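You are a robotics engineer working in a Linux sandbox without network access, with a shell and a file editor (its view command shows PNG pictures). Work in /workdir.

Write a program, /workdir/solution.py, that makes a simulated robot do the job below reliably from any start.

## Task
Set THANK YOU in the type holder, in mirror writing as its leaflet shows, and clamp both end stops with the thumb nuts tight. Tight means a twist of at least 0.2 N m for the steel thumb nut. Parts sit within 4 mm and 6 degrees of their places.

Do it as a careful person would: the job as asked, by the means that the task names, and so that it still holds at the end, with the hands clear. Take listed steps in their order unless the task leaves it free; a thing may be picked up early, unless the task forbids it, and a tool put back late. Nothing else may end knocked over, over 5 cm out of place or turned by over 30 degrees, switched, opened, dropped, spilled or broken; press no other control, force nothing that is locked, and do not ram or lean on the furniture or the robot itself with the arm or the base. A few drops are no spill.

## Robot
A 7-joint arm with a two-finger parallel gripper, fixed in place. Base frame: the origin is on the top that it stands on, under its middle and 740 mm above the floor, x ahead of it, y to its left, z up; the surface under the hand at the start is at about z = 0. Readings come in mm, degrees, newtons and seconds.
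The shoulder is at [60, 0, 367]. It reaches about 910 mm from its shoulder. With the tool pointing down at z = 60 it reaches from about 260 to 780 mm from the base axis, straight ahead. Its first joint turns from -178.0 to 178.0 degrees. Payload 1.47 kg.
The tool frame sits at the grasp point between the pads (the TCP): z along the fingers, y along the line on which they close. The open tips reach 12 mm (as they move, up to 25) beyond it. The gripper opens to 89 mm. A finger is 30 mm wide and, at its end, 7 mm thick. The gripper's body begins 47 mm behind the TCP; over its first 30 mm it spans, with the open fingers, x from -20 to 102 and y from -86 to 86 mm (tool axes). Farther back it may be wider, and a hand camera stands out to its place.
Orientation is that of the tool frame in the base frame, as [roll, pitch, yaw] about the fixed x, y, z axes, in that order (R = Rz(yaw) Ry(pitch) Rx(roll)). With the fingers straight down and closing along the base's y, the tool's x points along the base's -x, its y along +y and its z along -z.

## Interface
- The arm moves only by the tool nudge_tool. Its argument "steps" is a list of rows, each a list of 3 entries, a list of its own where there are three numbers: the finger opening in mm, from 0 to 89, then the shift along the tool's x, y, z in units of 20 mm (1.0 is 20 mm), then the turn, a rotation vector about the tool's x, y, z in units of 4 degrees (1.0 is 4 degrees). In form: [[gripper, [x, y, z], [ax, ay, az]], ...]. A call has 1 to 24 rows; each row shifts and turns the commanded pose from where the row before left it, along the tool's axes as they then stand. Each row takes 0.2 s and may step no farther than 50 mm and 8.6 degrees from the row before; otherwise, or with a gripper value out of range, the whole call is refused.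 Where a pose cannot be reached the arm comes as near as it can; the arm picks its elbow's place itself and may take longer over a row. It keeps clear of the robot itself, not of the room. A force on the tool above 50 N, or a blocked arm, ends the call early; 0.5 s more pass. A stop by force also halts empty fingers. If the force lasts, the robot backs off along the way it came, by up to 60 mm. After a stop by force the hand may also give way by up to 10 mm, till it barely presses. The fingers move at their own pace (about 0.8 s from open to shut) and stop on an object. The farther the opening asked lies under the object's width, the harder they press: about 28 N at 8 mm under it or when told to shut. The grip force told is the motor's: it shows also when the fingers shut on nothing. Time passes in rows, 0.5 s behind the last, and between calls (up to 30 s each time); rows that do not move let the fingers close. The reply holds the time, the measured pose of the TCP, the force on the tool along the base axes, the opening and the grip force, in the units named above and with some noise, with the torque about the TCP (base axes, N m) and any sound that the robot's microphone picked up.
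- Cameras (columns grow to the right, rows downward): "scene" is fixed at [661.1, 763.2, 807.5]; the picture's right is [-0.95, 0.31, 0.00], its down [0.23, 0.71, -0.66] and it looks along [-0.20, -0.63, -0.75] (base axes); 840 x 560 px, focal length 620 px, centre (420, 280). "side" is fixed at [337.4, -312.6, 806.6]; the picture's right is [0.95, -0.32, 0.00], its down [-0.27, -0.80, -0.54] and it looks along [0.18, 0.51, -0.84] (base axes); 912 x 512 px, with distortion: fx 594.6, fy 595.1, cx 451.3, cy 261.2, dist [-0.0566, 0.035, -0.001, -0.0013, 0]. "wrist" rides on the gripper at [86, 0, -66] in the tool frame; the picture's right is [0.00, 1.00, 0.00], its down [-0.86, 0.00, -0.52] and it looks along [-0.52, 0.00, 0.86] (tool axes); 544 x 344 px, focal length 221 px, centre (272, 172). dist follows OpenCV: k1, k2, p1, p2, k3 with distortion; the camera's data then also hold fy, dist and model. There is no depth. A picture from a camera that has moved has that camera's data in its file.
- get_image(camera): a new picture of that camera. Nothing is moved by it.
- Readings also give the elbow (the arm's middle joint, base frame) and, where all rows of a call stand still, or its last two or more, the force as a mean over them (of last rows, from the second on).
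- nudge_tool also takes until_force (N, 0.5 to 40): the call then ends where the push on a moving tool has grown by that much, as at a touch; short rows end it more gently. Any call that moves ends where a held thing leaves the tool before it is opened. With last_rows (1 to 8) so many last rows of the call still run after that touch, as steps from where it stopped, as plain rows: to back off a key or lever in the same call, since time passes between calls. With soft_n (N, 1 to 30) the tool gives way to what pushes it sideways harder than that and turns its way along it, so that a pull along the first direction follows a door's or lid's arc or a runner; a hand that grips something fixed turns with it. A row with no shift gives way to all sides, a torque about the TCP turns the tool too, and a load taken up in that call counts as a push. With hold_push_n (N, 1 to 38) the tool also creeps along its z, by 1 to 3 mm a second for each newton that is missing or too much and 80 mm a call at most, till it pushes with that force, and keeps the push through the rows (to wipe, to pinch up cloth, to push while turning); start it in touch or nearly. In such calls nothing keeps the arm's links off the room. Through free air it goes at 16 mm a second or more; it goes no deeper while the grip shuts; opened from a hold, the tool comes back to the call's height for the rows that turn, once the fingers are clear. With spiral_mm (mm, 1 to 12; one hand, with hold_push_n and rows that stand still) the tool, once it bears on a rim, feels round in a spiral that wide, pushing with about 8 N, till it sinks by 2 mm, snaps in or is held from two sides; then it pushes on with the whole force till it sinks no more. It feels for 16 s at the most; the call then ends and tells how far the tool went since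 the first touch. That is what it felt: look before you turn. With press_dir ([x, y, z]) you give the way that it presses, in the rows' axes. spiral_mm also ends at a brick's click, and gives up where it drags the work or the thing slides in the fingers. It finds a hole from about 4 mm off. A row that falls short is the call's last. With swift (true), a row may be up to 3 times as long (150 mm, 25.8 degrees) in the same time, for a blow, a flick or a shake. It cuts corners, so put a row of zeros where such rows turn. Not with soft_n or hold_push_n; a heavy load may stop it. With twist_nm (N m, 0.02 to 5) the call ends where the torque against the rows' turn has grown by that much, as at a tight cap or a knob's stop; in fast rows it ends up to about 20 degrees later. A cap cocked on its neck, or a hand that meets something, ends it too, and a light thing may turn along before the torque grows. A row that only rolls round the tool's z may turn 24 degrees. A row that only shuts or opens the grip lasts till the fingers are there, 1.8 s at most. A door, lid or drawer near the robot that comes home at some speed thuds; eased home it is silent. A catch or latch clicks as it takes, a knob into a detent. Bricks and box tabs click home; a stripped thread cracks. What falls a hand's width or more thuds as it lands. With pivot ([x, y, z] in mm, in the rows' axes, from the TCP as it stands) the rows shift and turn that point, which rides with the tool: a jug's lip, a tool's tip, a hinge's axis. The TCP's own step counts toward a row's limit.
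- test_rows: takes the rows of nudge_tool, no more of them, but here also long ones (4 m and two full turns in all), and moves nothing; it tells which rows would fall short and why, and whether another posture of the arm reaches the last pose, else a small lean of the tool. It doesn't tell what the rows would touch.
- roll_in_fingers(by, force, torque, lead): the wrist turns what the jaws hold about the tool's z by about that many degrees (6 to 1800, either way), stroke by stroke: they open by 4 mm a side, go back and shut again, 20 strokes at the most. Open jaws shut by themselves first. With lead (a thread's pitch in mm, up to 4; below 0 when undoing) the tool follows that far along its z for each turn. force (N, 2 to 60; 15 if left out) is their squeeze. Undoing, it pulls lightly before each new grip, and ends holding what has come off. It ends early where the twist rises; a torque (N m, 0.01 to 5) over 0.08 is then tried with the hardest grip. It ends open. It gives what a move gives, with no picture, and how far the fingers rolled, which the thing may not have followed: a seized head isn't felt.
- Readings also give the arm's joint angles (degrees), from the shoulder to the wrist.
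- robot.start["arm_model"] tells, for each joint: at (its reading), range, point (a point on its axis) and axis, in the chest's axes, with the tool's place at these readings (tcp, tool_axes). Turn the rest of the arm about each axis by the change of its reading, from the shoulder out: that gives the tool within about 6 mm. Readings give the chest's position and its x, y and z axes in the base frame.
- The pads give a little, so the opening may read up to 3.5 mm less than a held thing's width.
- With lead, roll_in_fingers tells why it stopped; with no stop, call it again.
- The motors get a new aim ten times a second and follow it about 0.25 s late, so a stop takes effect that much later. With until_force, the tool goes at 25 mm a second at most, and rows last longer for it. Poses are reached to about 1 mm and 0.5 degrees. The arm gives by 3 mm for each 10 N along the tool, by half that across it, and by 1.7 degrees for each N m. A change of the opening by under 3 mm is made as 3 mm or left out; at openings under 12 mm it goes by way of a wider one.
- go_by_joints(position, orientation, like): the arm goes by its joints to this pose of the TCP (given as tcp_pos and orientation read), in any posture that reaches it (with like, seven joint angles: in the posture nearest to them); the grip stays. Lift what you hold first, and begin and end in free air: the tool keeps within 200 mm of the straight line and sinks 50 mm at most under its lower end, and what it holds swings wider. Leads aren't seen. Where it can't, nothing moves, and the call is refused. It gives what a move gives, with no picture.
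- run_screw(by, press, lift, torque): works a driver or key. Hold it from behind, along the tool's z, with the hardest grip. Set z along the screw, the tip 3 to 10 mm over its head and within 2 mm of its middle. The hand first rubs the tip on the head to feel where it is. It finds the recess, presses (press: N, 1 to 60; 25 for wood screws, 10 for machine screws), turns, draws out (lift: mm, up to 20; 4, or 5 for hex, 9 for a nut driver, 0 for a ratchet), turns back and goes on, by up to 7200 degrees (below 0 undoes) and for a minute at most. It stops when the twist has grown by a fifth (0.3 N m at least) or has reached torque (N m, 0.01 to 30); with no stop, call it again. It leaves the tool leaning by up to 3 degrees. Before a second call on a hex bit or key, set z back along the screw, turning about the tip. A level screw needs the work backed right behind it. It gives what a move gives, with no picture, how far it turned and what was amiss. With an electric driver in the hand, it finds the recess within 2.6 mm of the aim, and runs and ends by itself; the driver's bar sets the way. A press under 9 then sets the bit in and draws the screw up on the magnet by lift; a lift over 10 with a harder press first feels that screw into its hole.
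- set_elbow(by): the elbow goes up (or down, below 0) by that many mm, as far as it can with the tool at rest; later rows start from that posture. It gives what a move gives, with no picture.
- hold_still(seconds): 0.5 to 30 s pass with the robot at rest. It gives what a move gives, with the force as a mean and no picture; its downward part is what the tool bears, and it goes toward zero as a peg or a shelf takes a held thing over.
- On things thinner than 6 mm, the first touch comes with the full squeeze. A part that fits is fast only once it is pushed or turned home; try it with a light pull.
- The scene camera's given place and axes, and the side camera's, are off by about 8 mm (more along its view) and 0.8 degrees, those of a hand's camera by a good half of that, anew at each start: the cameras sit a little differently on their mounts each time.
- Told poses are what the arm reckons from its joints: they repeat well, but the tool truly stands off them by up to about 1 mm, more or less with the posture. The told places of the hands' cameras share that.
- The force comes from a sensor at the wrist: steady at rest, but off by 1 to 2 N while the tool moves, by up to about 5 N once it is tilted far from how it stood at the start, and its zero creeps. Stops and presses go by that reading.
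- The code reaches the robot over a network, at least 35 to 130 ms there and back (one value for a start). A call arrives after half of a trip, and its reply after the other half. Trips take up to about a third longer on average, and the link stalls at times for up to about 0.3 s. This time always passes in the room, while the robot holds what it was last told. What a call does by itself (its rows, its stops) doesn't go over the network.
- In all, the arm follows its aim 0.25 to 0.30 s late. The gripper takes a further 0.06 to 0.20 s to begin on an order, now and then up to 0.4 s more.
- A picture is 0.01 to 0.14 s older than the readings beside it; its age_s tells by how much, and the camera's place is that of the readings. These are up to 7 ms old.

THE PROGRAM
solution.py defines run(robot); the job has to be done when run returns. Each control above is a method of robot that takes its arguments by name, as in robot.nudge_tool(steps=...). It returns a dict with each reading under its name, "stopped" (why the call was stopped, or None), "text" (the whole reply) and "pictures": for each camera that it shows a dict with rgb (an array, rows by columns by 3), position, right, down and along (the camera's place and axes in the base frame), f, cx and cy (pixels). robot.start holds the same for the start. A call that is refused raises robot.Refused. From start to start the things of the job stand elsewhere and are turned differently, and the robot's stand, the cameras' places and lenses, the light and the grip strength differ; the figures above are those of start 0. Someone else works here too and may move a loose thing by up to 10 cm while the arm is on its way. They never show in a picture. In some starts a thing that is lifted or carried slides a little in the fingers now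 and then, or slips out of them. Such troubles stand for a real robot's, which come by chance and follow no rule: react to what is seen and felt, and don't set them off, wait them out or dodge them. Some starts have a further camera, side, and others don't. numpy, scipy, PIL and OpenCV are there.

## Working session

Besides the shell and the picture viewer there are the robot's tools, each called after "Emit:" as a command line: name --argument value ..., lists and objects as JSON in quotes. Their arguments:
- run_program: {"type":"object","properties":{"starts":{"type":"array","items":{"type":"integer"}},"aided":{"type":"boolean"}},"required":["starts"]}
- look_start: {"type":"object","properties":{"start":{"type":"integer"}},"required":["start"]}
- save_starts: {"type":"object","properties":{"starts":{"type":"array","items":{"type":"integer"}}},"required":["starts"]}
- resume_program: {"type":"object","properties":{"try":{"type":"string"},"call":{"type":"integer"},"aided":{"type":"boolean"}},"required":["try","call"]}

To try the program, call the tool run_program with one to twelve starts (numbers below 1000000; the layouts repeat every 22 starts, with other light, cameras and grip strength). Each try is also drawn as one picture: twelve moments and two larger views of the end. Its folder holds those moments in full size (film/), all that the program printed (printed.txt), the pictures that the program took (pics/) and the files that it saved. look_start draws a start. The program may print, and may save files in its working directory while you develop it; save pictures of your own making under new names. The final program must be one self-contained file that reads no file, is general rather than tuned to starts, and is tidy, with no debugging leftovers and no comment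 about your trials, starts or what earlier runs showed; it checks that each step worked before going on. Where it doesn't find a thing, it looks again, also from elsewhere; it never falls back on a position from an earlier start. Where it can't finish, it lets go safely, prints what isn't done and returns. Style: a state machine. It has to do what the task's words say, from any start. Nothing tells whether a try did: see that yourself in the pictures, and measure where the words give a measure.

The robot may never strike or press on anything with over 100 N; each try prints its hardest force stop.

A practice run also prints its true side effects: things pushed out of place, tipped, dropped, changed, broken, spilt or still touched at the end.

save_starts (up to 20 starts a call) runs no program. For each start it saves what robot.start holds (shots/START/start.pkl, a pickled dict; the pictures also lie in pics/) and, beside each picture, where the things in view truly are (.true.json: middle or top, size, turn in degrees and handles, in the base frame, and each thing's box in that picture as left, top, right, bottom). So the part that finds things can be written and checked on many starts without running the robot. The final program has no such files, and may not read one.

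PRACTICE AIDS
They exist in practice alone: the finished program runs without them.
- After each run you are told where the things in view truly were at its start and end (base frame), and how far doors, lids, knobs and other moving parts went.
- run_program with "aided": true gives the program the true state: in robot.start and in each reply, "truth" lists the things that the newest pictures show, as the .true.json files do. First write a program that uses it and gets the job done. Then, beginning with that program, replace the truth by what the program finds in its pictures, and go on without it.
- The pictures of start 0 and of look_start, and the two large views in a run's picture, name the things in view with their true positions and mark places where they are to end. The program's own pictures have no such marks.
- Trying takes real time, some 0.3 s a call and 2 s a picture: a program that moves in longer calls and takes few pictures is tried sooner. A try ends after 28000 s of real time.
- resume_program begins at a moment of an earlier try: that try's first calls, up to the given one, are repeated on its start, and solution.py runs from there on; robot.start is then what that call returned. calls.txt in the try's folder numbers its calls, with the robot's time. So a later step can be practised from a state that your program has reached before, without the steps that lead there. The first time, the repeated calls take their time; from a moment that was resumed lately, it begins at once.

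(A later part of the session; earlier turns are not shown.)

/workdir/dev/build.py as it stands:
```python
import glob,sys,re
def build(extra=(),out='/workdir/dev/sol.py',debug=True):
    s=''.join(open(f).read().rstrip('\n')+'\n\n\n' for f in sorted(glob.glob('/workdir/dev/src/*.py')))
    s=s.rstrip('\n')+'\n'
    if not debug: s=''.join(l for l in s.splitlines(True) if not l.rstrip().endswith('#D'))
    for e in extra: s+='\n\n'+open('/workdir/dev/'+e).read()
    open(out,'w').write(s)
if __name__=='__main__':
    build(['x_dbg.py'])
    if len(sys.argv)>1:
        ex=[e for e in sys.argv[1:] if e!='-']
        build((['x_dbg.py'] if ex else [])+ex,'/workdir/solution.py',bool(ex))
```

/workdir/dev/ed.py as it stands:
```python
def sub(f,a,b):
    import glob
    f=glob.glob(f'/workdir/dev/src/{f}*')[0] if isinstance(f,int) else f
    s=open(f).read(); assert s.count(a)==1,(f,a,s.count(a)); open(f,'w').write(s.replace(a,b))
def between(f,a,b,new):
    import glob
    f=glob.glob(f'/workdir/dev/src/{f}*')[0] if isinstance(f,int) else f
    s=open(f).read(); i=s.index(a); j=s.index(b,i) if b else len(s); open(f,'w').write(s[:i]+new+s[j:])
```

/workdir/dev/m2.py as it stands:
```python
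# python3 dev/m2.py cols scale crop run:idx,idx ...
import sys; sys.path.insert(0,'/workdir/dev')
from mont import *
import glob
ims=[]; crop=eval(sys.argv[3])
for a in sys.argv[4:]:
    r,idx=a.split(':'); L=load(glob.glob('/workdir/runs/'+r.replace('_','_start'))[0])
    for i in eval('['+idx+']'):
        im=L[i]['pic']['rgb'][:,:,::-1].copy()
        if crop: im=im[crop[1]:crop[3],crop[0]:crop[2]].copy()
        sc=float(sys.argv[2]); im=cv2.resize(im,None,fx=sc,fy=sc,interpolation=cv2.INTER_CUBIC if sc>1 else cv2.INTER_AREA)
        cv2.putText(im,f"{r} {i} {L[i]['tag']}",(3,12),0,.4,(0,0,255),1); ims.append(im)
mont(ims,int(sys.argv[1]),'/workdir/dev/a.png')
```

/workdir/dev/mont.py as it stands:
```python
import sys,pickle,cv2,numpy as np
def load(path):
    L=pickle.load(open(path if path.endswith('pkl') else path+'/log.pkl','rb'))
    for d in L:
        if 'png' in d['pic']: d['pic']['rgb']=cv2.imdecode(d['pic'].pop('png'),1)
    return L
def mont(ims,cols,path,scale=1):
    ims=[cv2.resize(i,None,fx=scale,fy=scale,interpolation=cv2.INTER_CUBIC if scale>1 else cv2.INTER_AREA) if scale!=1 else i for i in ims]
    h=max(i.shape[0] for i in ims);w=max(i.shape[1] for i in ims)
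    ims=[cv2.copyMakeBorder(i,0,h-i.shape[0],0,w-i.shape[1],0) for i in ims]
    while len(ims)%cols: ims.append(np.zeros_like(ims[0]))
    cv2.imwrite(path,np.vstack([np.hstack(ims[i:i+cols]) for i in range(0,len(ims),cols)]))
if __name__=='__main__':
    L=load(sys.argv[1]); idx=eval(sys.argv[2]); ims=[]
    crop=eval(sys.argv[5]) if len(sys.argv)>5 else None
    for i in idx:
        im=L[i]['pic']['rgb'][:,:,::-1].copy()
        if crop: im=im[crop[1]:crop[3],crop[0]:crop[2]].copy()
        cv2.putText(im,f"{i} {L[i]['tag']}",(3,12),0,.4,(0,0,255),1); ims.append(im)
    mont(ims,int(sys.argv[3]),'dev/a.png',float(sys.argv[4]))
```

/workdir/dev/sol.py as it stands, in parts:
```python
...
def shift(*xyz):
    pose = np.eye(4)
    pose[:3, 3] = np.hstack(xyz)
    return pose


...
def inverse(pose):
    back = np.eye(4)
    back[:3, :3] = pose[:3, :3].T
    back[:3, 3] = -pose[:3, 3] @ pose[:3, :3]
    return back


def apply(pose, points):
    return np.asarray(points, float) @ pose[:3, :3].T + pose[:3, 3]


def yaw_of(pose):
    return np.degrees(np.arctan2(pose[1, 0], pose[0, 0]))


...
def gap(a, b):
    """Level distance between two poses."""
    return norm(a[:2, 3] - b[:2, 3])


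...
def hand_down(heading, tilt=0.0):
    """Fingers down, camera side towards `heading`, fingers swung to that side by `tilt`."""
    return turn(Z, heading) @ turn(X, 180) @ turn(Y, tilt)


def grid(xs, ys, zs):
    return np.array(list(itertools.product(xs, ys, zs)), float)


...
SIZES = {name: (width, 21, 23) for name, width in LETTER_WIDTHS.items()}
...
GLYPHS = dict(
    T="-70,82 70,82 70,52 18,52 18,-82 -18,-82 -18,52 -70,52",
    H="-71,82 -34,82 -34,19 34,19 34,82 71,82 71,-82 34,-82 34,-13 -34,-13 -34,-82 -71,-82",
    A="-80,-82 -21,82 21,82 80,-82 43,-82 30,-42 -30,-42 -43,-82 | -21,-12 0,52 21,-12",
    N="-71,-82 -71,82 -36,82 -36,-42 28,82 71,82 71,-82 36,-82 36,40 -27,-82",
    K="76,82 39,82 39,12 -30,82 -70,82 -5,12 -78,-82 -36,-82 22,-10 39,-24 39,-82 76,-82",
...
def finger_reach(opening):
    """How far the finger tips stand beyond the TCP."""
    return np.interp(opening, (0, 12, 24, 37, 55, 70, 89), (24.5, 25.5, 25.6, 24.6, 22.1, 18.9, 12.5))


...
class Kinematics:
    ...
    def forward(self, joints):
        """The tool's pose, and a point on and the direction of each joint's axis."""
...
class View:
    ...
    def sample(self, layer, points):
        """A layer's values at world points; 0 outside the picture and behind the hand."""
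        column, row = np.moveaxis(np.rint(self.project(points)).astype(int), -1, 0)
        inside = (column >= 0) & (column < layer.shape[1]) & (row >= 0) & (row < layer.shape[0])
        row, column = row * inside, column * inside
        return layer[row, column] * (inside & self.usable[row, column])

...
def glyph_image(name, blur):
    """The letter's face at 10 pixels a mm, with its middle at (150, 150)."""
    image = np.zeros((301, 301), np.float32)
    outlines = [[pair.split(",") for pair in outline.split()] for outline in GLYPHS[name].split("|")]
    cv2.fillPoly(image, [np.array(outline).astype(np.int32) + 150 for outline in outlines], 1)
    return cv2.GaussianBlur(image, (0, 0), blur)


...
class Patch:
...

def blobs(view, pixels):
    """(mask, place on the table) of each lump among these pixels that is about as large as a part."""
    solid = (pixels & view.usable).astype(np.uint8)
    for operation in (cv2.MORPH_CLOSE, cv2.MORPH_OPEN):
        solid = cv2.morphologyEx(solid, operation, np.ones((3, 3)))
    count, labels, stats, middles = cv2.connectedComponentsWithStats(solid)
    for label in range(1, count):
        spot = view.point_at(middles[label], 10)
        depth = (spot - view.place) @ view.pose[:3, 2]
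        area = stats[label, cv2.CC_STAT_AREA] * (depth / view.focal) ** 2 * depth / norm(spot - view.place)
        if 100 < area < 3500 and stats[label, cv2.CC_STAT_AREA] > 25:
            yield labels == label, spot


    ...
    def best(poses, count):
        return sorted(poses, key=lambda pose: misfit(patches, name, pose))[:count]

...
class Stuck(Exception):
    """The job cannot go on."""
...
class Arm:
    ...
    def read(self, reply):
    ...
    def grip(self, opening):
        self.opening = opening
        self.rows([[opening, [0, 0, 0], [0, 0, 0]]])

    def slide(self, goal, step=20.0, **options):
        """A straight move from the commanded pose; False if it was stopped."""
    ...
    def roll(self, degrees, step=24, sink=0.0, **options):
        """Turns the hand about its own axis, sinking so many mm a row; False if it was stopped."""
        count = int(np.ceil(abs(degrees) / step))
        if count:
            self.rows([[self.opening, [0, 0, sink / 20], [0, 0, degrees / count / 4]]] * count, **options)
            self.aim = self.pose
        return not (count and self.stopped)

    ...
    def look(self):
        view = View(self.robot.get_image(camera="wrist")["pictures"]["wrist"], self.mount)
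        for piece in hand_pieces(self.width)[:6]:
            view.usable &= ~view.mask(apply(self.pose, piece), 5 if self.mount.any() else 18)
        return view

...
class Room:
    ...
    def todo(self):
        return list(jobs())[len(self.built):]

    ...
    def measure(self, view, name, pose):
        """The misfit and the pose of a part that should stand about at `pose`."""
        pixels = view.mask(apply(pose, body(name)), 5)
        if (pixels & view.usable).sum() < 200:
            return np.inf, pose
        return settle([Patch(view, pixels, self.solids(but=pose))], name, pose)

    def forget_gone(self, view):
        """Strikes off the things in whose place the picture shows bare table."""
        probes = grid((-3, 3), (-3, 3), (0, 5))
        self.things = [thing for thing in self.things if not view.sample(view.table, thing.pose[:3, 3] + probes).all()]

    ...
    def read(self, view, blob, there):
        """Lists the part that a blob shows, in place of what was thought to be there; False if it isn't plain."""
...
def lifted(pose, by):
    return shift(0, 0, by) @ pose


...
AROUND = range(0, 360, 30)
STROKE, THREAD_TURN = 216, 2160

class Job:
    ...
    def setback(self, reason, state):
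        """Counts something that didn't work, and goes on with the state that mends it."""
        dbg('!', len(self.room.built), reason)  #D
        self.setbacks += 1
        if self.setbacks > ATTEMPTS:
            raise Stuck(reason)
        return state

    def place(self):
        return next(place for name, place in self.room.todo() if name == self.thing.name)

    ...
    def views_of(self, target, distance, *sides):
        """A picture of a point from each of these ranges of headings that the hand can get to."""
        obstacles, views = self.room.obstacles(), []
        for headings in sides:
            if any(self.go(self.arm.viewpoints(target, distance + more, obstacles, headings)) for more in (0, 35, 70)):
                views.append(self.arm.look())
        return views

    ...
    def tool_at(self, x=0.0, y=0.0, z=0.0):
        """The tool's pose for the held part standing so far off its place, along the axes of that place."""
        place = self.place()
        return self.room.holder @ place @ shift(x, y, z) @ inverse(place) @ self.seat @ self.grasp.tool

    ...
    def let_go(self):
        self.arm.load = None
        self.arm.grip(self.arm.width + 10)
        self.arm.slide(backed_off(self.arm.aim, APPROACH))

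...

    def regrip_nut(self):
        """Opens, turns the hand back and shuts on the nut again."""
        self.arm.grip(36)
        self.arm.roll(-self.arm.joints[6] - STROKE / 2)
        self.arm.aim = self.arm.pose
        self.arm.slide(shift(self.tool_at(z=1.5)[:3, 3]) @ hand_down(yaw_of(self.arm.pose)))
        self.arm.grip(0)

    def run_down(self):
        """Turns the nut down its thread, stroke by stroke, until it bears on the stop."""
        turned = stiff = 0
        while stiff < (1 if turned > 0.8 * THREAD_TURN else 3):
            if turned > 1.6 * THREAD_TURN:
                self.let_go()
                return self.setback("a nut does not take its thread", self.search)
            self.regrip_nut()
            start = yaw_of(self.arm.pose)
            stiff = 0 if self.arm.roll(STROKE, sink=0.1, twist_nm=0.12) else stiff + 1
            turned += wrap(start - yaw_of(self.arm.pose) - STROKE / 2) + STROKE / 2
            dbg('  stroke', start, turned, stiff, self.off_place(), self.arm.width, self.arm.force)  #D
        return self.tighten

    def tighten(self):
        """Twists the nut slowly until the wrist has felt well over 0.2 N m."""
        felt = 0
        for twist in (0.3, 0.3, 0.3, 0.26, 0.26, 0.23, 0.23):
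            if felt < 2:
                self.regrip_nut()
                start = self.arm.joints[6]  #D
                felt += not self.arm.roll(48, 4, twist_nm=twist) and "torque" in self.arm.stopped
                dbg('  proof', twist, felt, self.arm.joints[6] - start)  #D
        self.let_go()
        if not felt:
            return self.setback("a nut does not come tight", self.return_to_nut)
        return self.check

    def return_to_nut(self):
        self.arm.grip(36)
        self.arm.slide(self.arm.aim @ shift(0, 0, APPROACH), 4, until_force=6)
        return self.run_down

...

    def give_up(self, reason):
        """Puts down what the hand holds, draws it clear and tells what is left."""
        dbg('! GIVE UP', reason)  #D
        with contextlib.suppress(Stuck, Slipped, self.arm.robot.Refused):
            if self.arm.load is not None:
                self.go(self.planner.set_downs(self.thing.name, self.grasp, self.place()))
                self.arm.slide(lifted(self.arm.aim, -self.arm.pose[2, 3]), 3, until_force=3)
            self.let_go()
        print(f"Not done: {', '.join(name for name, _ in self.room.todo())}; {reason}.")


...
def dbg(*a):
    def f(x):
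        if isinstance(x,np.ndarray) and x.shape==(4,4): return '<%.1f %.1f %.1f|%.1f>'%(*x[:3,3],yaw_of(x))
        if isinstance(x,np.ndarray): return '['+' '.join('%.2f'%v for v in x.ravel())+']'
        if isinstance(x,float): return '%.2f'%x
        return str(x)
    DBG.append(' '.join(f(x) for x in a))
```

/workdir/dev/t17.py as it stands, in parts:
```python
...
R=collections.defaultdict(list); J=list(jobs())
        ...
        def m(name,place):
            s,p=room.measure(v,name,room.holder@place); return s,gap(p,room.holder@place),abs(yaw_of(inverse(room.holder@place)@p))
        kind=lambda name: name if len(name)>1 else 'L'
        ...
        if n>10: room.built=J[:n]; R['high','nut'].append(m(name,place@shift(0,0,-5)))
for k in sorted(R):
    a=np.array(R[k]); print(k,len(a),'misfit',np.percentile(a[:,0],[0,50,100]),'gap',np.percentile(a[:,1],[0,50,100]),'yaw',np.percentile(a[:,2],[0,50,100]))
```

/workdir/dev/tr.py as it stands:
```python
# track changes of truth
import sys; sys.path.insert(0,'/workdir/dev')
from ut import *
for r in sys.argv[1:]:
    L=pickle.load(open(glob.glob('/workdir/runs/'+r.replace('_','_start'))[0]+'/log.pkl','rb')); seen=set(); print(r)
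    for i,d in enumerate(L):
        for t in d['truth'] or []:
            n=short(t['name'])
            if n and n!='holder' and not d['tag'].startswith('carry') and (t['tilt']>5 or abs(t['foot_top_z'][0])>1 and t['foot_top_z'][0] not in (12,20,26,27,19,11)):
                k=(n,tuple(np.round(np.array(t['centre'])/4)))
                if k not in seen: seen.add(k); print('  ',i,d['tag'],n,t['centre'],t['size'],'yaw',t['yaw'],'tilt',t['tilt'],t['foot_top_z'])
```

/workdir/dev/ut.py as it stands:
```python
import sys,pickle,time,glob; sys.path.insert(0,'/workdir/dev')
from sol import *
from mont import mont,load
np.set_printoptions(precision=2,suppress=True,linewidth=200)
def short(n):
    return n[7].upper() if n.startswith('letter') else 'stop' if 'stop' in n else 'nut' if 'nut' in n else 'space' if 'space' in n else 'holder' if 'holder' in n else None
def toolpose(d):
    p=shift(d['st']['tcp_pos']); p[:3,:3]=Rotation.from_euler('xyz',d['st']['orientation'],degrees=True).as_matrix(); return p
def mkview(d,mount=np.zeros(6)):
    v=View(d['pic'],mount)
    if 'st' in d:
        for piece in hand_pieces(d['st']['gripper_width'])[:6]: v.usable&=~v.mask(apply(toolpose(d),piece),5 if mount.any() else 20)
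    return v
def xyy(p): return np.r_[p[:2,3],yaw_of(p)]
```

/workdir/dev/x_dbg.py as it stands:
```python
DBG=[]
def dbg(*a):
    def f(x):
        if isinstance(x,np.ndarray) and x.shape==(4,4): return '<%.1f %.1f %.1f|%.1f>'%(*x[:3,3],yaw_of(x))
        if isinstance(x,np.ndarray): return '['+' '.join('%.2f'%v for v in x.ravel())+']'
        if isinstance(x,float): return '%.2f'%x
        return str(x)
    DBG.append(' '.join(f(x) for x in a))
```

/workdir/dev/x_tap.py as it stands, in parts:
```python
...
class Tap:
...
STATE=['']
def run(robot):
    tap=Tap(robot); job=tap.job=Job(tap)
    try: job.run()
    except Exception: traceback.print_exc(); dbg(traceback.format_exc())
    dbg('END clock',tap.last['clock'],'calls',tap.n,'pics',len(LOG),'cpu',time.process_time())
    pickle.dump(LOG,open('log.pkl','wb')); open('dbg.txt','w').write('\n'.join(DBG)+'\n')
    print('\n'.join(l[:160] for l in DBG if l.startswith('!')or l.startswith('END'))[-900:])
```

View /workdir/dev/a.png

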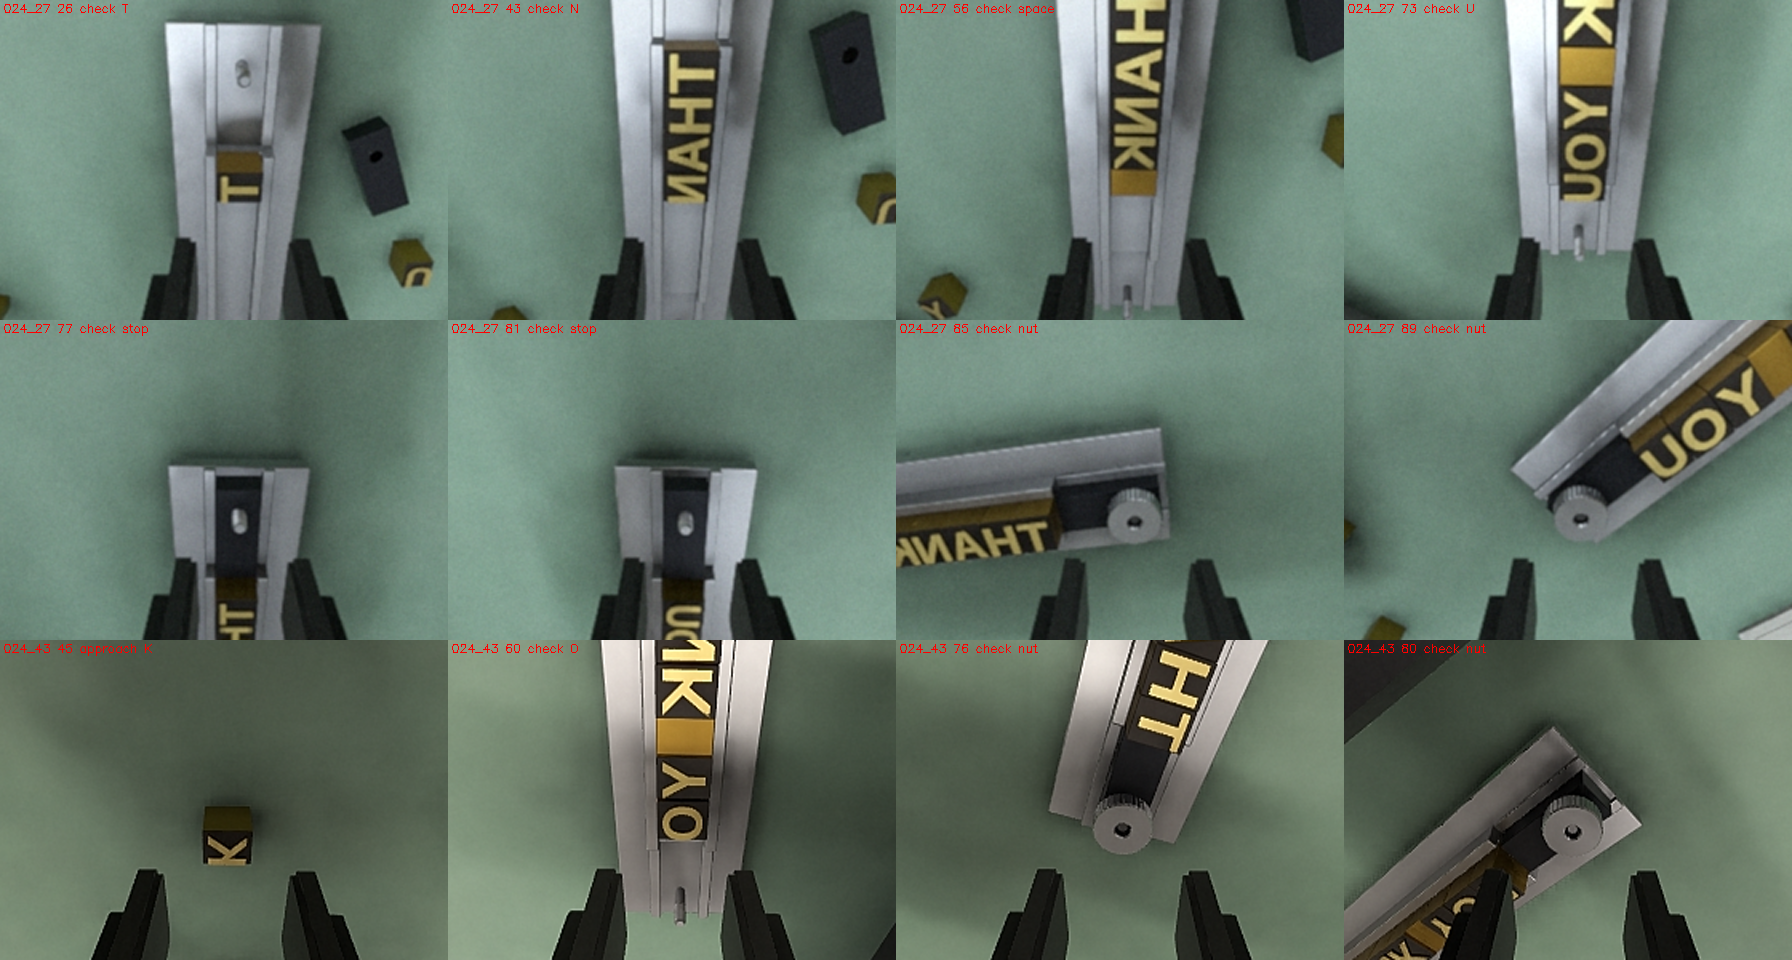

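```bash
cd /workdir/dev && python3 - <<'EOF'
from ed import *
sub(50,'def blobs(view, pixels):','''def likeness(view, name, pose):
    """How well the picture shows the top of a part within 3 mm of this pose, 1 at best."""
    width, depth, height = SIZES[name]
    top = grid(np.linspace(-0.45, 0.45, 17) * width, np.linspace(-0.45, 0.45, 17) * depth, (height / 2,))
    if name not in GLYPHS:
        kind = dict(space=view.brass, stop=view.black, nut=view.grey)[name]
        return view.sample(kind, apply(pose, top * (0.7, 0.7, 1))).mean()
    face = glyph_image(name, 5)[tuple((top[:, 1::-1] * 10 + 150).astype(int).T)]
    seen = [view.sample(view.rgb[..., 0], apply(pose, top + offset))
            for offset in grid(np.arange(-3, 3.1, 0.5), np.arange(-2, 2.1, 0.5), (0,))]
    return max(np.corrcoef(face, values + 1e-3 * top[:, 0])[0, 1] for values in seen)


def blobs(view, pixels):''')
s=open('t17.py').read()
s=s.replace("s,p=room.measure(v,name,room.holder@place); return s,gap(p,room.holder@place),abs(yaw_of(inverse(room.holder@place)@p))","return likeness(v,name,room.holder@place),0,0")
s=s[:s.index("for k in sorted(R)")]+"for k in sorted(R):\n    a=np.array(R[k]); print(k,len(a),np.percentile(a[:,0],[0,10,50,90,100]))\n"
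open('t17.py','w').write(s)
EOF
cd ..; python3 dev/build.py; python3 dev/t17.py 022_0 023_33 024_25 024_27 024_43 2>&1 | grep -v Warn
```

```text
('absent', 'L') 35 [0.1  0.2  0.36 0.48 0.53]
('absent', 'nut') 10 [0.16 0.16 0.19 0.25 0.25]
('absent', 'space') 5 [0.   0.   0.   0.5  0.83]
('absent', 'stop') 5 [0.   0.   0.   0.05 0.05]
('final', 'L') 40 [0.86 0.9  0.94 0.95 0.96]
('final', 'nut') 10 [0.93 0.93 0.95 0.98 0.99]
('final', 'space') 5 [1. 1. 1. 1. 1.]
('final', 'stop') 10 [0.61 0.62 0.65 0.68 0.74]
('high', 'nut') 10 [0.88 0.89 0.92 0.93 0.94]
('ok', 'L') 40 [0.82 0.86 0.9  0.94 0.96]
('ok', 'nut') 10 [0.89 0.91 0.93 0.94 0.94]
('ok', 'space') 5 [1. 1. 1. 1. 1.]
('ok', 'stop') 10 [0.83 0.83 0.84 0.85 0.85]
('upside', 'L') 25 [0.19 0.21 0.42 0.53 0.55]
('wrong', 'L') 40 [0.18 0.26 0.42 0.6  0.75]
```

```bash
cd /workdir/dev && python3 - <<'EOF'
from ed import *
between(80,'    def regrip_nut(self):','    def give_up(self','''    def regrip_nut(self):
        """Opens, turns the hand back and shuts on the nut again."""
        self.arm.grip(36)
        self.arm.roll(-self.arm.joints[6] - STROKE / 2)
        self.arm.aim = self.arm.pose
        self.arm.slide(shift(self.tool_at(z=1.5)[:3, 3]) @ hand_down(yaw_of(self.arm.pose)), 5)
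        zero = self.arm.twist  #D
        self.arm.grip(0)
        self.base = self.arm.twist - zero  #D

    def run_down(self):
        """Turns the nut down its thread, stroke by stroke, until it bears on the stop."""
        for _ in range(18):
            self.regrip_nut()
            if not self.arm.roll(STROKE, sink=0.1, twist_nm=0.12):
                dbg('  strokes', _ + 1)  #D
                return self.tighten
        self.let_go()
        return self.setback("a nut does not take its thread", self.search)

    def tighten(self):
        """Twists the nut slowly until the wrist has twice felt well over 0.2 N m, then feels how high it stands."""
        felt = 0
        for twist in (0.38, 0.38, 0.32, 0.32, 0.28, 0.28, 0.25, 0.25):
            if felt < 2:
                self.regrip_nut()
                start = self.arm.joints[6]  #D
                felt += not self.arm.roll(48, 4, twist_nm=twist) and "torque" in self.arm.stopped
                dbg('  proof', twist, felt, self.arm.joints[6] - start, self.base)  #D
        self.arm.grip(36)
        self.arm.slide(lifted(self.arm.aim, 16))
        self.arm.grip(13)
        self.arm.slide(lifted(self.arm.aim, -10), 1.2, until_force=3)
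        height = self.arm.pose[2, 3] - finger_reach(13) - self.place()[2, 3] - SIZES["nut"][2] / 2
        dbg('  height', height)  #D
        self.arm.slide(lifted(self.arm.aim, 8))
        if not felt or height > 3:
            return self.setback("a nut does not come tight", self.run_down)
        self.arm.grip(37)
        self.arm.slide(lifted(self.arm.aim, 35))
        return self.check

    # ------------------------------------------------------------ checking

    def check(self):
        """Makes sure from a picture that the part sits in its place."""
        name = self.thing.name
        self.thing.pose = self.room.holder @ self.place()
        if not self.room.shows([self.arm.look()], name, self.place()):
            return self.setback(f"the {name} is not seen in its place", self.search)
        self.room.built.append((name, self.place()))
        self.setbacks = 0
        return self.review if name == "U" or not self.room.todo() else self.choose

    def review(self):
        """Looks over all that is set; what is out of place is to be done again, with all that came after it."""
        sides = (yaw_of(self.room.holder) + side + np.array([0, 25, -25]) for side in (90, 270))
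        views = self.views_of(apply(self.room.holder, 40 * Z), 170, *sides)
        dbg('  review', len(views))  #D
        wrong = [index for index, part in enumerate(self.room.built) if not self.room.shows(views, *part)]
        if not views or not wrong:
            return self.choose
        raise Stuck(f"the {self.room.built[wrong[0]][0]} has left its place")

    def finish(self):
        print("THANK YOU is set and both end stops are clamped.")

''')
sub(80,'STROKE, THREAD_TURN = 216, 2160','STROKE = 216')
sub(65,'    def forget_gone(','''    def shows(self, views, name, place):
        """True if one of the pictures shows the part in this place in the holder."""
        dbg('  likeness', name, np.array([likeness(view, name, self.holder @ place) for view in views]))  #D
        return any(likeness(view, name, self.holder @ place) > (0.68 if name in GLYPHS else 0.45) for view in views)

    def forget_gone(''')
EOF
cat > x_drop.py <<'EOF'
DROP=dict(p=0.45,most=1)
_get=Tap.__getattr__
def _getattr(s,n):
    f=_get(s,n)
    if n!='go_by_joints': return f
    def g(**k):
        job=s.job; arm=job.arm
        if 'rng' not in s.__dict__: s.rng=np.random.default_rng(int(abs(s.start['tcp_pos'][0])*10)+DROP.get('seed',0)); s.drops=collections.Counter()
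        rng=s.rng; key=len(job.room.built)
        if arm.load is None or not STATE[0].startswith('carry') or s.drops[key]>=DROP['most'] or rng.random()>DROP['p']: return f(**k)
        s.drops[key]+=1; share=min(1,rng.uniform(0.1,1.5)); goal=np.array(k['like'])
        if share<1:
            j=arm.joints+share*(goal-arm.joints); p=arm.kinematics.forward(j)[0]
            k=dict(position=p[:3,3].tolist(),orientation=Rotation.from_matrix(p[:3,:3]).as_euler('xyz',degrees=True).tolist(),like=j.tolist())
        r=f(**k); nud=_get(s,'nudge_tool'); w=r['gripper_width']
        tilt=(rng.normal(size=3)*(0.6,0.6,0.8)).clip(-1.2,1.2); v=np.r_[rng.normal(size=2)*0.2,-0.05]
        nud(steps=[[0,[0,0,-0.1],tilt.tolist()]]*3+[[w+14,v.tolist(),[0,0,0]]]*3+[[w+14,[0,0,0],(-tilt).tolist()]]*3)
        dbg('! DROP',job.thing.name,share,np.array(r['tcp_pos']))
        return nud(steps=[[0,[0,0,0],[0,0,0]]])
    return g
Tap.__getattr__=_getattr
EOF
cd ..; sed -i "s/\[-900:\])/[-300:])/" dev/x_tap.py; python3 dev/build.py x_tap.py x_drop.py
```

```text
(no output)
```

Emit:
run_program --starts '[0,1,7,15]' --aided true

```text
start 0: the program ran to its end; ended at 1661 s after 938 calls; force stops 0; side effects: none; picture: runs/025_start0/film.png
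truly, at the start (base frame, mm): type holder middle [488.0, 149.0, 19.0], turned -135.0 degrees; letter t type middle [531.0, 395.0, 12.0], turned -9.0 degrees; letter h type middle [483.0, 33.0, 12.0], turned -2.0 degrees; letter a type middle [734.0, 136.0, 12.0], turned -179.0 degrees; letter n type middle [380.0, -83.0, 12.0], turned -70.0 degrees; letter k type middle [759.0, 396.0, 12.0], turned 148.0 degrees; brass space middle [468.0, -121.0, 10.0], turned -105.0 degrees; letter y type middle [394.0, 149.0, 12.0], turned -142.0 degrees; letter o type middle [246.0, 58.0, 12.0], turned 156.0 degrees; letter u type middle [473.0, 246.0, 12.0], turned 45.0 degrees; black end stop middle [560.0, 92.0, 8.0], turned -41.0 degrees; black end stop middle [539.0, 12.0, 8.0], turned 38.0 degrees; steel thumb nut middle [635.0, 235.0, 7.0], turned 177.0 degrees; steel thumb nut middle [441.0, -9.0, 7.0], turned 17.0 degrees; letter e type middle [696.0, 315.0, 12.0], turned -132.0 degrees
truly, at the end (base frame, mm): type holder middle [488.0, 149.0, 19.0], turned -135.0 degrees; letter t type middle [536.0, 197.0, 32.0], turned 45.0 degrees; letter h type middle [525.0, 185.0, 32.0], turned 45.0 degrees; letter a type middle [512.0, 173.0, 32.0], turned 45.0 degrees; letter n type middle [500.0, 161.0, 32.0], turned -135.0 degrees; letter k type middle [488.0, 149.0, 32.0], turned 45.0 degrees; brass space middle [477.0, 138.0, 30.0], turned -135.0 degrees; letter y type middle [465.0, 127.0, 32.0], turned 45.0 degrees; letter o type middle [453.0, 114.0, 32.0], turned -135.0 degrees; letter u type middle [441.0, 102.0, 32.0], turned 45.0 degrees; black end stop middle [561.0, 222.0, 19.0], turned 46.0 degrees; black end stop middle [415.0, 76.0, 19.0], turned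 -135.0 degrees; steel thumb nut middle [407.0, 68.0, 33.0], turned 89.0 degrees; steel thumb nut middle [569.0, 230.0, 33.0], turned 78.0 degrees; letter v type middle [276.0, -7.0, 12.0], turned -135.0 degrees; letter e type middle [696.0, 315.0, 12.0], turned -132.0 degrees
THANK YOU is set and both end stops are clamped.
0.00 0.98] 0.52 3
! 10 the stop lies awkwardly
! examined stop <526.1 24.7 7.5|-27.6> [-0.00 -0.00 1.00] 0.32 3
! DROP nut 0.72 [552.00 151.70 77.00]
! 11 the nut slipped out of the fingers
! examined nut <599.9 98.0 6.5|-162.3> [0.00 0.00 1.00] 0.42 3
END clock 1660.50 calls 938 pics 195 cpu 101.52

start 1: the program ran to its end; ended at 401 s after 189 calls; force stops 0; side effects: none; picture: runs/025_start1/film.png
truly, at the start (base frame, mm): type holder middle [198.0, 399.0, 19.0], turned 159.0 degrees; letter t type middle [243.0, 769.0, 12.0], turned 120.0 degrees; letter h type middle [317.0, 259.0, 12.0], turned -16.0 degrees; letter a type middle [282.0, 521.0, 12.0], turned 146.0 degrees; letter n type middle [343.0, 120.0, 12.0], turned 137.0 degrees; letter k type middle [176.0, 513.0, 12.0], turned -74.0 degrees; brass space middle [250.0, 221.0, 10.0], turned 172.0 degrees; letter y type middle [88.0, 519.0, 12.0], turned 141.0 degrees; letter o type middle [235.0, 144.0, 12.0], turned 4.0 degrees; letter u type middle [275.0, 670.0, 12.0], turned -103.0 degrees; black end stop middle [163.0, 730.0, 8.0], turned -119.0 degrees; black end stop middle [165.0, 150.0, 8.0], turned -132.0 degrees; steel thumb nut middle [382.0, 706.0, 7.0], turned 70.0 degrees; steel thumb nut middle [426.0, 110.0, 7.0], turned 57.0 degrees; letter e type middle [270.0, 615.0, 12.0], turned -87.0 degrees
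truly, at the end (base frame, mm): 
Not done: T, H, A, N, K, space, Y, O, U, stop, stop, nut, nut; the T cannot be reached.
0] 0.16 3
! 0 the T cannot be reached
! examined T <261.5 840.6 11.5|-111.5> [0.00 0.00 1.00] 0.23 3
! 0 the T cannot be reached
! examined T <261.4 840.0 11.5|-111.7> [0.00 -0.00 1.00] 0.18 3
! 0 the T cannot be reached
! GIVE UP the T cannot be reached
END clock 401.20 calls 189 pics 89 cpu 121.68

start 7: the program ran to its end; ended at 1042 s after 423 calls; force stops 0; side effects: none; picture: runs/025_start7/film.png
truly, at the start (base frame, mm): type holder middle [108.0, 438.0, 19.0], turned -80.0 degrees; letter t type middle [354.0, 493.0, 12.0], turned 135.0 degrees; letter h type middle [376.0, 3.0, 12.0], turned -12.0 degrees; letter a type middle [412.0, 149.0, 12.0], turned -45.0 degrees; letter n type middle [286.0, 4.0, 12.0], turned -168.0 degrees; letter k type middle [454.0, 571.0, 12.0], turned 82.0 degrees; brass space middle [253.0, 234.0, 10.0], turned 121.0 degrees; letter y type middle [272.0, 702.0, 12.0], turned 108.0 degrees; letter o type middle [358.0, 73.0, 12.0], turned 167.0 degrees; letter u type middle [258.0, 315.0, 12.0], turned 35.0 degrees; black end stop middle [371.0, 309.0, 8.0], turned 170.0 degrees; black end stop middle [300.0, 68.0, 8.0], turned 78.0 degrees; steel thumb nut middle [309.0, 389.0, 7.0], turned 111.0 degrees; steel thumb nut middle [404.0, -122.0, 7.0], turned 180.0 degrees; letter e type middle [270.0, 515.0, 12.0], turned -87.0 degrees
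truly, at the end (base frame, mm): type holder middle [108.0, 438.0, 19.0], turned -80.0 degrees; letter t type middle [96.0, 509.0, 32.0], turned 99.0 degrees; letter h type middle [2.0, 476.0, 11.0], turned -80.0 degrees; letter a type middle [412.0, 149.0, 12.0], turned -45.0 degrees; letter n type middle [286.0, 4.0, 12.0], turned -168.0 degrees; letter k type middle [454.0, 571.0, 12.0], turned 82.0 degrees; brass space middle [253.0, 234.0, 10.0], turned 121.0 degrees; letter y type middle [272.0, 702.0, 12.0], turned 108.0 degrees; letter o type middle [358.0, 73.0, 12.0], turned 167.0 degrees; letter u type middle [258.0, 315.0, 12.0], turned 35.0 degrees; black end stop middle [371.0, 309.0, 8.0], turned 170.0 degrees; black end stop middle [300.0, 68.0, 8.0], turned 78.0 degrees; steel thumb nut middle [309.0, 389.0, 7.0], turned 111.0 degrees; steel thumb nut middle [404.0, -122.0, 7.0], turned 180.0 degrees; letter e type middle [270.0, 515.0, 12.0], turned -87.0 degrees
Not done: H, A, N, K, space, Y, O, U, stop, stop, nut, nut; the H does not go into its place.
nded pose is now the measured one
! felt H [-3.55 0.86 5.85] stopped in row 4: it sank and bears again, or is held from two sides; the commanded pose is now the measured one
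! 1 the H does not go into its place
! GIVE UP the H does not go into its place
END clock 1042.20 calls 423 pics 101 cpu 69.40

start 15: the program ran to its end; ended at 1074 s after 413 calls; force stops 0; side effects: none; picture: runs/025_start15/film.png
truly, at the start (base frame, mm): type holder middle [306.0, 88.0, 19.0], turned -60.0 degrees; letter t type middle [519.0, 109.0, 12.0], turned -89.0 degrees; letter h type middle [363.0, -241.0, 12.0], turned -145.0 degrees; letter a type middle [472.0, 208.0, 12.0], turned -116.0 degrees; letter n type middle [204.0, -155.0, 12.0], turned 149.0 degrees; letter k type middle [456.0, 75.0, 12.0], turned -123.0 degrees; brass space middle [101.0, -231.0, 10.0], turned 81.0 degrees; letter y type middle [492.0, 149.0, 12.0], turned -101.0 degrees; letter o type middle [161.0, -52.0, 12.0], turned -8.0 degrees; letter u type middle [734.0, 191.0, 12.0], turned -177.0 degrees; black end stop middle [343.0, 299.0, 8.0], turned -180.0 degrees; black end stop middle [254.0, -193.0, 8.0], turned 9.0 degrees; steel thumb nut middle [505.0, 41.0, 7.0], turned -90.0 degrees; steel thumb nut middle [521.0, -24.0, 7.0], turned -161.0 degrees; type leaflet middle [662.0, -139.0, 133.0], turned -137.0 degrees; letter e type middle [590.0, 209.0, 12.0], turned -132.0 degrees
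truly, at the end (base frame, mm): type holder middle [306.0, 88.0, 19.0], turned -60.0 degrees; letter t type middle [271.0, 150.0, 32.0], turned 120.0 degrees; letter h type middle [279.0, 136.0, 32.0], turned 120.0 degrees; letter a type middle [375.0, 200.0, 11.0], turned -61.0 degrees; letter n type middle [204.0, -155.0, 12.0], turned 149.0 degrees; letter k type middle [456.0, 75.0, 12.0], turned -123.0 degrees; brass space middle [101.0, -231.0, 10.0], turned 81.0 degrees; letter y type middle [494.0, 146.0, 12.0], turned -102.0 degrees; letter o type middle [161.0, -52.0, 12.0], turned -8.0 degrees; letter u type middle [734.0, 191.0, 12.0], turned -177.0 degrees; black end stop middle [343.0, 299.0, 8.0], turned -180.0 degrees; black end stop middle [254.0, -193.0, 8.0], turned 9.0 degrees; steel thumb nut middle [505.0, 41.0, 7.0], turned -90.0 degrees; steel thumb nut middle [521.0, -24.0, 7.0], turned -161.0 degrees; letter e type middle [590.0, 209.0, 12.0], turned -132.0 degrees; letter v type middle [170.0, -113.0, 12.0], turned -135.0 degrees
Not done: A, N, K, space, Y, O, U, stop, stop, nut, nut; the A does not go into its place.
s again, or is held from two sides; the commanded pose is now the measured one
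! felt A [-4.50 1.12 5.47] None
! felt A [-2.02 1.15 5.33] None
! felt A [0.77 1.38 5.48] None
! 2 the A does not go into its place
! GIVE UP the A does not go into its place
END clock 1073.60 calls 413 pics 103 cpu 64.18
```

```bash
cd /workdir; for s in 0 1 7 15; do echo == $s; grep -E "^!|height|proof|strokes|review" runs/025_start$s/dbg.txt | grep -v felt | cut -c1-100 | head -$([ $s = 0 ] && echo 70 || echo 12); done
```

```text
== 0
! DROP A 0.74 [584.90 169.80 85.20]
! 2 the A slipped out of the fingers
! examined A <715.7 132.7 9.0|-149.2> [-1.00 0.00 0.00] 0.20 3
! 2 the A lies awkwardly
! examined A <649.4 122.5 11.5|73.1> [-0.00 -0.00 1.00] 0.20 3
! DROP N 0.36 [436.00 -9.60 81.90]
! 3 the N slipped out of the fingers
! examined N <389.9 -22.3 11.5|115.5> [0.00 -0.00 1.00] 0.26 3
! 3 the N is no longer where it was seen
! examined N <315.3 -52.4 11.5|116.9> [0.00 -0.00 1.00] 0.25 3
! 4 the K lies awkwardly
! examined K <575.5 324.7 11.5|148.6> [-0.00 0.00 1.00] 0.24 3
! DROP Y 0.71 [441.40 131.00 82.80]
! 6 the Y slipped out of the fingers
! examined Y <351.4 210.2 11.5|-48.7> [-0.00 -0.00 1.00] 0.20 3
! 6 the Y does not go into its place
! examined Y <375.3 198.7 11.5|-136.4> [-0.00 -0.00 1.00] 0.18 3
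! 6 the Y does not go into its place
! examined Y <374.4 200.8 11.5|-105.8> [0.00 0.00 1.00] 0.20 3
! 6 the Y does not go into its place
! examined Y <377.0 199.8 11.5|43.3> [-0.00 -0.00 1.00] 0.14 3
! 6 the Y does not go into its place
! examined Y <376.1 198.9 11.5|-135.6> [-0.00 0.00 1.00] 0.15 3
! 6 the Y does not go into its place
! examined Y <374.4 199.8 11.5|74.1> [0.00 0.00 1.00] 0.16 3
! 6 the Y does not go into its place
! examined Y <376.4 199.7 11.5|-135.5> [-0.00 -0.00 1.00] 0.21 3
! 6 the Y does not go into its place
! examined Y <376.3 200.4 11.5|-105.7> [-0.00 -0.00 1.00] 0.19 3
! 6 the Y does not go into its place
! examined Y <376.1 198.8 10.5|43.3> [-0.00 1.00 -0.00] 0.14 3
! 6 the Y lies awkwardly
! examined Y <400.4 300.3 11.5|133.0> [-0.00 -0.00 1.00] 0.28 3
! 7 the O lies awkwardly
! examined O <300.4 150.6 11.5|155.3> [0.00 -0.00 1.00] 0.24 3
review U <434.5 95.7 105.8|44.7>
  review 2
! DROP stop 0.24 [570.20 120.70 76.80]
! 9 the stop slipped out of the fingers
! examined stop <571.6 121.9 7.5|-4.6> [-0.00 -0.00 1.00] 0.30 3
! DROP stop 0.64 [460.40 56.40 116.20]
! 10 the stop slipped out of the fingers
! examined stop <445.7 68.8 22.1|-27.6> [-0.21 -0.00 0.98] 0.52 3
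! 10 the stop lies awkwardly
! examined stop <526.1 24.7 7.5|-27.6> [-0.00 -0.00 1.00] 0.32 3
! DROP nut 0.72 [552.00 151.70 77.00]
! 11 the nut slipped out of the fingers
! examined nut <599.9 98.0 6.5|-162.3> [0.00 0.00 1.00] 0.42 3
  strokes 11
  proof 0.38 0 41.50 0.03
  proof 0.38 0 41.50 0.01
  proof 0.32 1 23.40 0.02
  proof 0.32 2 26.70 0.05
  height -0.11
  strokes 11
  proof 0.38 0 38.10 0.00
  proof 0.38 0 38.20 0.04
  proof 0.32 0 35.90 0.02
  proof 0.32 0 38.70 0.00
  proof 0.28 0 38.10 0.07
  proof 0.28 0 39.30 0.02
  proof 0.25 1 1.80 -0.04
  proof 0.25 2 8.20 0.03
  height 0.09
review nut <405.8 68.0 108.0|132.1>
  review 2
== 1
! 0 the T slipped out of the fingers
! examined T <261.6 840.8 11.5|68.2> [-0.00 -0.00 1.00] 0.16 3
! 0 the T cannot be reached
! examined T <261.3 840.6 11.5|-111.8> [0.00 0.00 1.00] 0.20 3
! 0 the T cannot be reached
! examined T <261.4 840.5 11.5|68.3> [-0.00 -0.00 1.00] 0.15 3
! 0 the T cannot be reached
! examined T <261.3 840.4 11.5|68.2> [0.00 -0.00 1.00] 0.15 3
! 0 the T cannot be reached
! examined T <261.5 840.4 11.5|-111.6> [-0.00 -0.00 1.00] 0.18 3
! 0 the T cannot be reached
! examined T <261.4 840.3 11.5|-111.6> [0.00 0.00 1.00] 0.18 2
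== 7
! DROP H 1 [101.40 479.80 85.50]
! 1 the H slipped out of the fingers
! examined H <100.3 476.1 33.7|-17.5> [0.90 0.43 -0.05] 0.44 3
! 1 the H lies awkwardly
! examined H <202.8 500.0 8.0|-169.2> [-1.00 0.00 0.00] 0.20 3
! 1 the H lies awkwardly
! examined H <199.0 501.7 11.5|-37.7> [0.00 0.00 1.00] 0.19 3
! 1 the H does not go into its place
! examined H <200.1 500.6 11.5|99.8> [-0.00 -0.00 1.00] 0.20 3
! 1 the H does not go into its place
! examined H <-0.1 475.8 11.5|97.2> [-0.00 0.00 1.00] 0.15 3
! 1 the H does not go into its place
== 15
! 2 the A has moved
! DROP A 0.22 [439.00 191.20 84.50]
! 2 the A slipped out of the fingers
! examined A <460.0 185.7 14.7|-111.2> [-0.18 0.04 0.98] 0.18 3
! 2 the A does not sit right in the fingers
! 2 the A is no longer where it was seen
! examined A <441.8 113.2 14.8|-106.0> [-0.17 0.02 0.98] 0.17 3
! 2 the A lies awkwardly
! examined A <423.7 170.9 11.5|74.7> [-0.00 -0.00 1.00] 0.25 3
! 2 the A does not go into its place
! examined A <399.5 151.8 11.5|-56.9> [-0.00 0.00 1.00] 0.24 3
! 2 the A does not go into its place
```

```bash
cd /workdir && sed -n '/^approach T/,/^search/p' runs/025_start1/dbg.txt | head -14 | cut -c1-170; grep -n -A7 "^set_down H" runs/025_start7/dbg.txt | grep -E "pic|put" | sed -n 5,9p; grep -B3 -A8 "^tighten" runs/025_start0/dbg.txt | tail -13 | cut -c1-100;  grep -n "call" runs/025_start0/dbg.txt | tail -4; grep -n "twist_nm" runs/025_start0/calls.txt | tail -10 | cut -c1-60; python3 - <<'EOF'
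import sys; sys.path.insert(0,'dev')
from ut import *
L=pickle.load(open('runs/025_start1/log.pkl','rb')); print([(i,d['tag']) for i,d in enumerate(L) if d['tag'].split()[0] in('approach','take','search')][:5])
L=pickle.load(open('runs/025_start7/log.pkl','rb')); print([(i,[(t['tilt'],t['foot_top_z']) for t in d['truth'] if short(t['name'])=='H']) for i,d in enumerate(L) if d['tag'].split()[0] in('examine',)][:18:3])
EOF
```

```text
approach T <426.6 143.7 105.2|-89.8>
  pic 18 call 42
  measured 0.26 <2.2 0.4 0.0|0.2> False 37.00 -25.00
take T <262.6 737.5 77.2|-60.1>
  pic 19 call 46
  gripped -0.10 0.47 [0.71 -0.51 0.00]
  stopped nudge_tool stopped in row 4: the held thing left the tool; the commanded  [250.1, 758.1, 77.6] [-0.4, -0.1, 0.2]
lost T <250.1 758.1 77.6|-60.1>
! 0 the T slipped out of the fingers
search T <256.3 746.2 104.0|-60.1>
approach T <215.0 780.3 48.4|49.7>
! 0 the T cannot be reached
search T <215.0 780.3 48.4|49.7>
approach T <231.8 803.2 138.2|-125.4>
125-  put <201.0 499.8 18.3|-27.7> [-0.18 -0.00 0.98]
127-  pic 36 call 117
128-  pic 37 call 119
129-  pic 38 call 121
162-  put <200.1 500.6 11.5|100.3> [0.00 -0.00 1.00]
--
run_down nut <407.7 68.3 61.6|44.8>
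  stopped nudge_tool stopped in row 3: the torque grew by the amount asked; the com [408.1, 68.6, 57
  strokes 11
tighten nut <408.1 68.6 57.2|47.9>
  proof 0.38 0 38.10 0.00
  proof 0.38 0 38.20 0.04
  proof 0.32 0 35.90 0.02
  proof 0.32 0 38.70 0.00
  proof 0.28 0 38.10 0.07
  proof 0.28 0 39.30 0.02
  stopped nudge_tool stopped in row 2: the torque grew by the amount asked; the com [407.1, 67.3, 56
  proof 0.25 1 1.80 -0.04
872:  pic 192 call 934
875:  pic 193 call 936
876:  pic 194 call 938
893:END clock 1660.50 calls 938 pics 195 cpu 101.52
[(18, 'approach T'), (19, 'take T'), (20, 'search T'), (21, 'search T'), (25, 'search T')]
[(26, [(90, [20.0, 45.0])]), (31, [(90, [0.0, 16.0])]), (36, [(90, [0.0, 21.0])]), (42, [(90, [0.0, 21.0])]), (48, [(90, [0.0, 21.0])]), (54, [(90, [0.0, 21.0])])]
```

```bash
cd /workdir && grep -H -E "left the tool|slipped" runs/015_*/dbg.txt runs/02[2-5]*/dbg.txt | grep -v "^runs/025_start\(0\|7\|15\)" | cut -c1-170; python3 dev/tr.py 015_29 015_31 | head; for r in 015_start24 015_start26 015_start28 015_start29 015_start30 015_start31; do grep -A1 -B3 -H "slipped" runs/$r/dbg.txt | grep -E "lost|carry|set_down|pick" | cut -c1-90; done; python3 dev/m2.py 4 0.8 None 025_1:18,19,20,21
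```

```text
runs/015_start29/dbg.txt:  stopped nudge_tool stopped in row 4: the held thing left the tool; the commanded  [360.3, 487.6, 80.4] [0.1, 0.0, -0.1]
runs/015_start29/dbg.txt:  NEWKEYS {'stopped in row 4': 'the held thing left the tool; the commanded pose is now the measured one'}
runs/015_start29/dbg.txt:! setback T the T slipped out of the fingers
runs/015_start29/dbg.txt:  stopped go_by_joints the held thing left the tool; the commanded pose is now the me [119.2, 537.8, 77.8] [-1.4, 0.6, 0.5]
runs/015_start29/dbg.txt:! setback nut the nut slipped out of the fingers
runs/015_start30/dbg.txt:  stopped go_by_joints the held thing left the tool; the commanded pose is now the me [281.9, 475.4, 83.3] [0.4, 0.1, 0.2]
runs/015_start30/dbg.txt:! setback A the A slipped out of the fingers
runs/015_start31/dbg.txt:  stopped go_by_joints the held thing left the tool; the commanded pose is now the me [386.1, 509.5, 84.6] [0.0, -1.7, -0.2]
runs/015_start31/dbg.txt:! setback U the U slipped out of the fingers
runs/015_start31/dbg.txt:  stopped go_by_joints the held thing left the tool; the commanded pose is now the me [224.8, 213.7, 78.7] [-0.3, -0.5, 0.4]
runs/015_start31/dbg.txt:! setback nut the nut slipped out of the fingers
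runs/022_start26/dbg.txt:  stopped go_by_joints the held thing left the tool; the commanded pose is now the me [358.7, -237.5, 88.2] [-1.6, 2.6, -1.1]
runs/022_start26/dbg.txt:! 4 the K slipped out of the fingers
runs/023_start25/dbg.txt:  stopped nudge_tool stopped in row 3: the held thing left the tool; the commanded  [193.1, 404.9, 71.2] [-0.1, 0.1, -0.1]
runs/023_start25/dbg.txt:! 0 the T slipped out of the fingers
runs/025_start1/dbg.txt:  stopped nudge_tool stopped in row 4: the held thing left the tool; the commanded  [250.1, 758.1, 77.6] [-0.4, -0.1, 0.2]
runs/025_start1/dbg.txt:! 0 the T slipped out of the fingers
015_29
   51 pick Y Y [272.0, 702.0, 14.0] [17.0, 21.0, 23.0] yaw 109.0 tilt 0 [2.0, 25.0]
   77 search nut nut [135.0, 532.0, 12.0] [26.0, 26.0, 13.0] yaw -104.0 tilt 52 [-6.0, 31.0]
015_31
runs/015_start29/dbg.txt-carry T <360.3 487.6 80.4|135.5>
runs/015_start29/dbg.txt-lost T <360.3 487.6 80.4|135.5>
runs/015_start29/dbg.txt-set_down nut <119.2 537.8 77.8|80.6>
runs/015_start29/dbg.txt-lost nut <299.6 400.2 69.2|-59.9>
runs/015_start30/dbg.txt-set_down A <281.9 475.4 83.3|-16.9>
runs/015_start30/dbg.txt-lost A <269.8 556.3 76.1|-49.3>
runs/015_start31/dbg.txt-set_down U <386.1 509.5 84.6|120.4>
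runs/015_start31/dbg.txt-lost U <380.1 543.6 75.9|126.8>
runs/015_start31/dbg.txt-carry nut <128.3 289.9 73.7|150.1>
runs/015_start31/dbg.txt-lost nut <233.0 203.8 78.7|-95.4>
```

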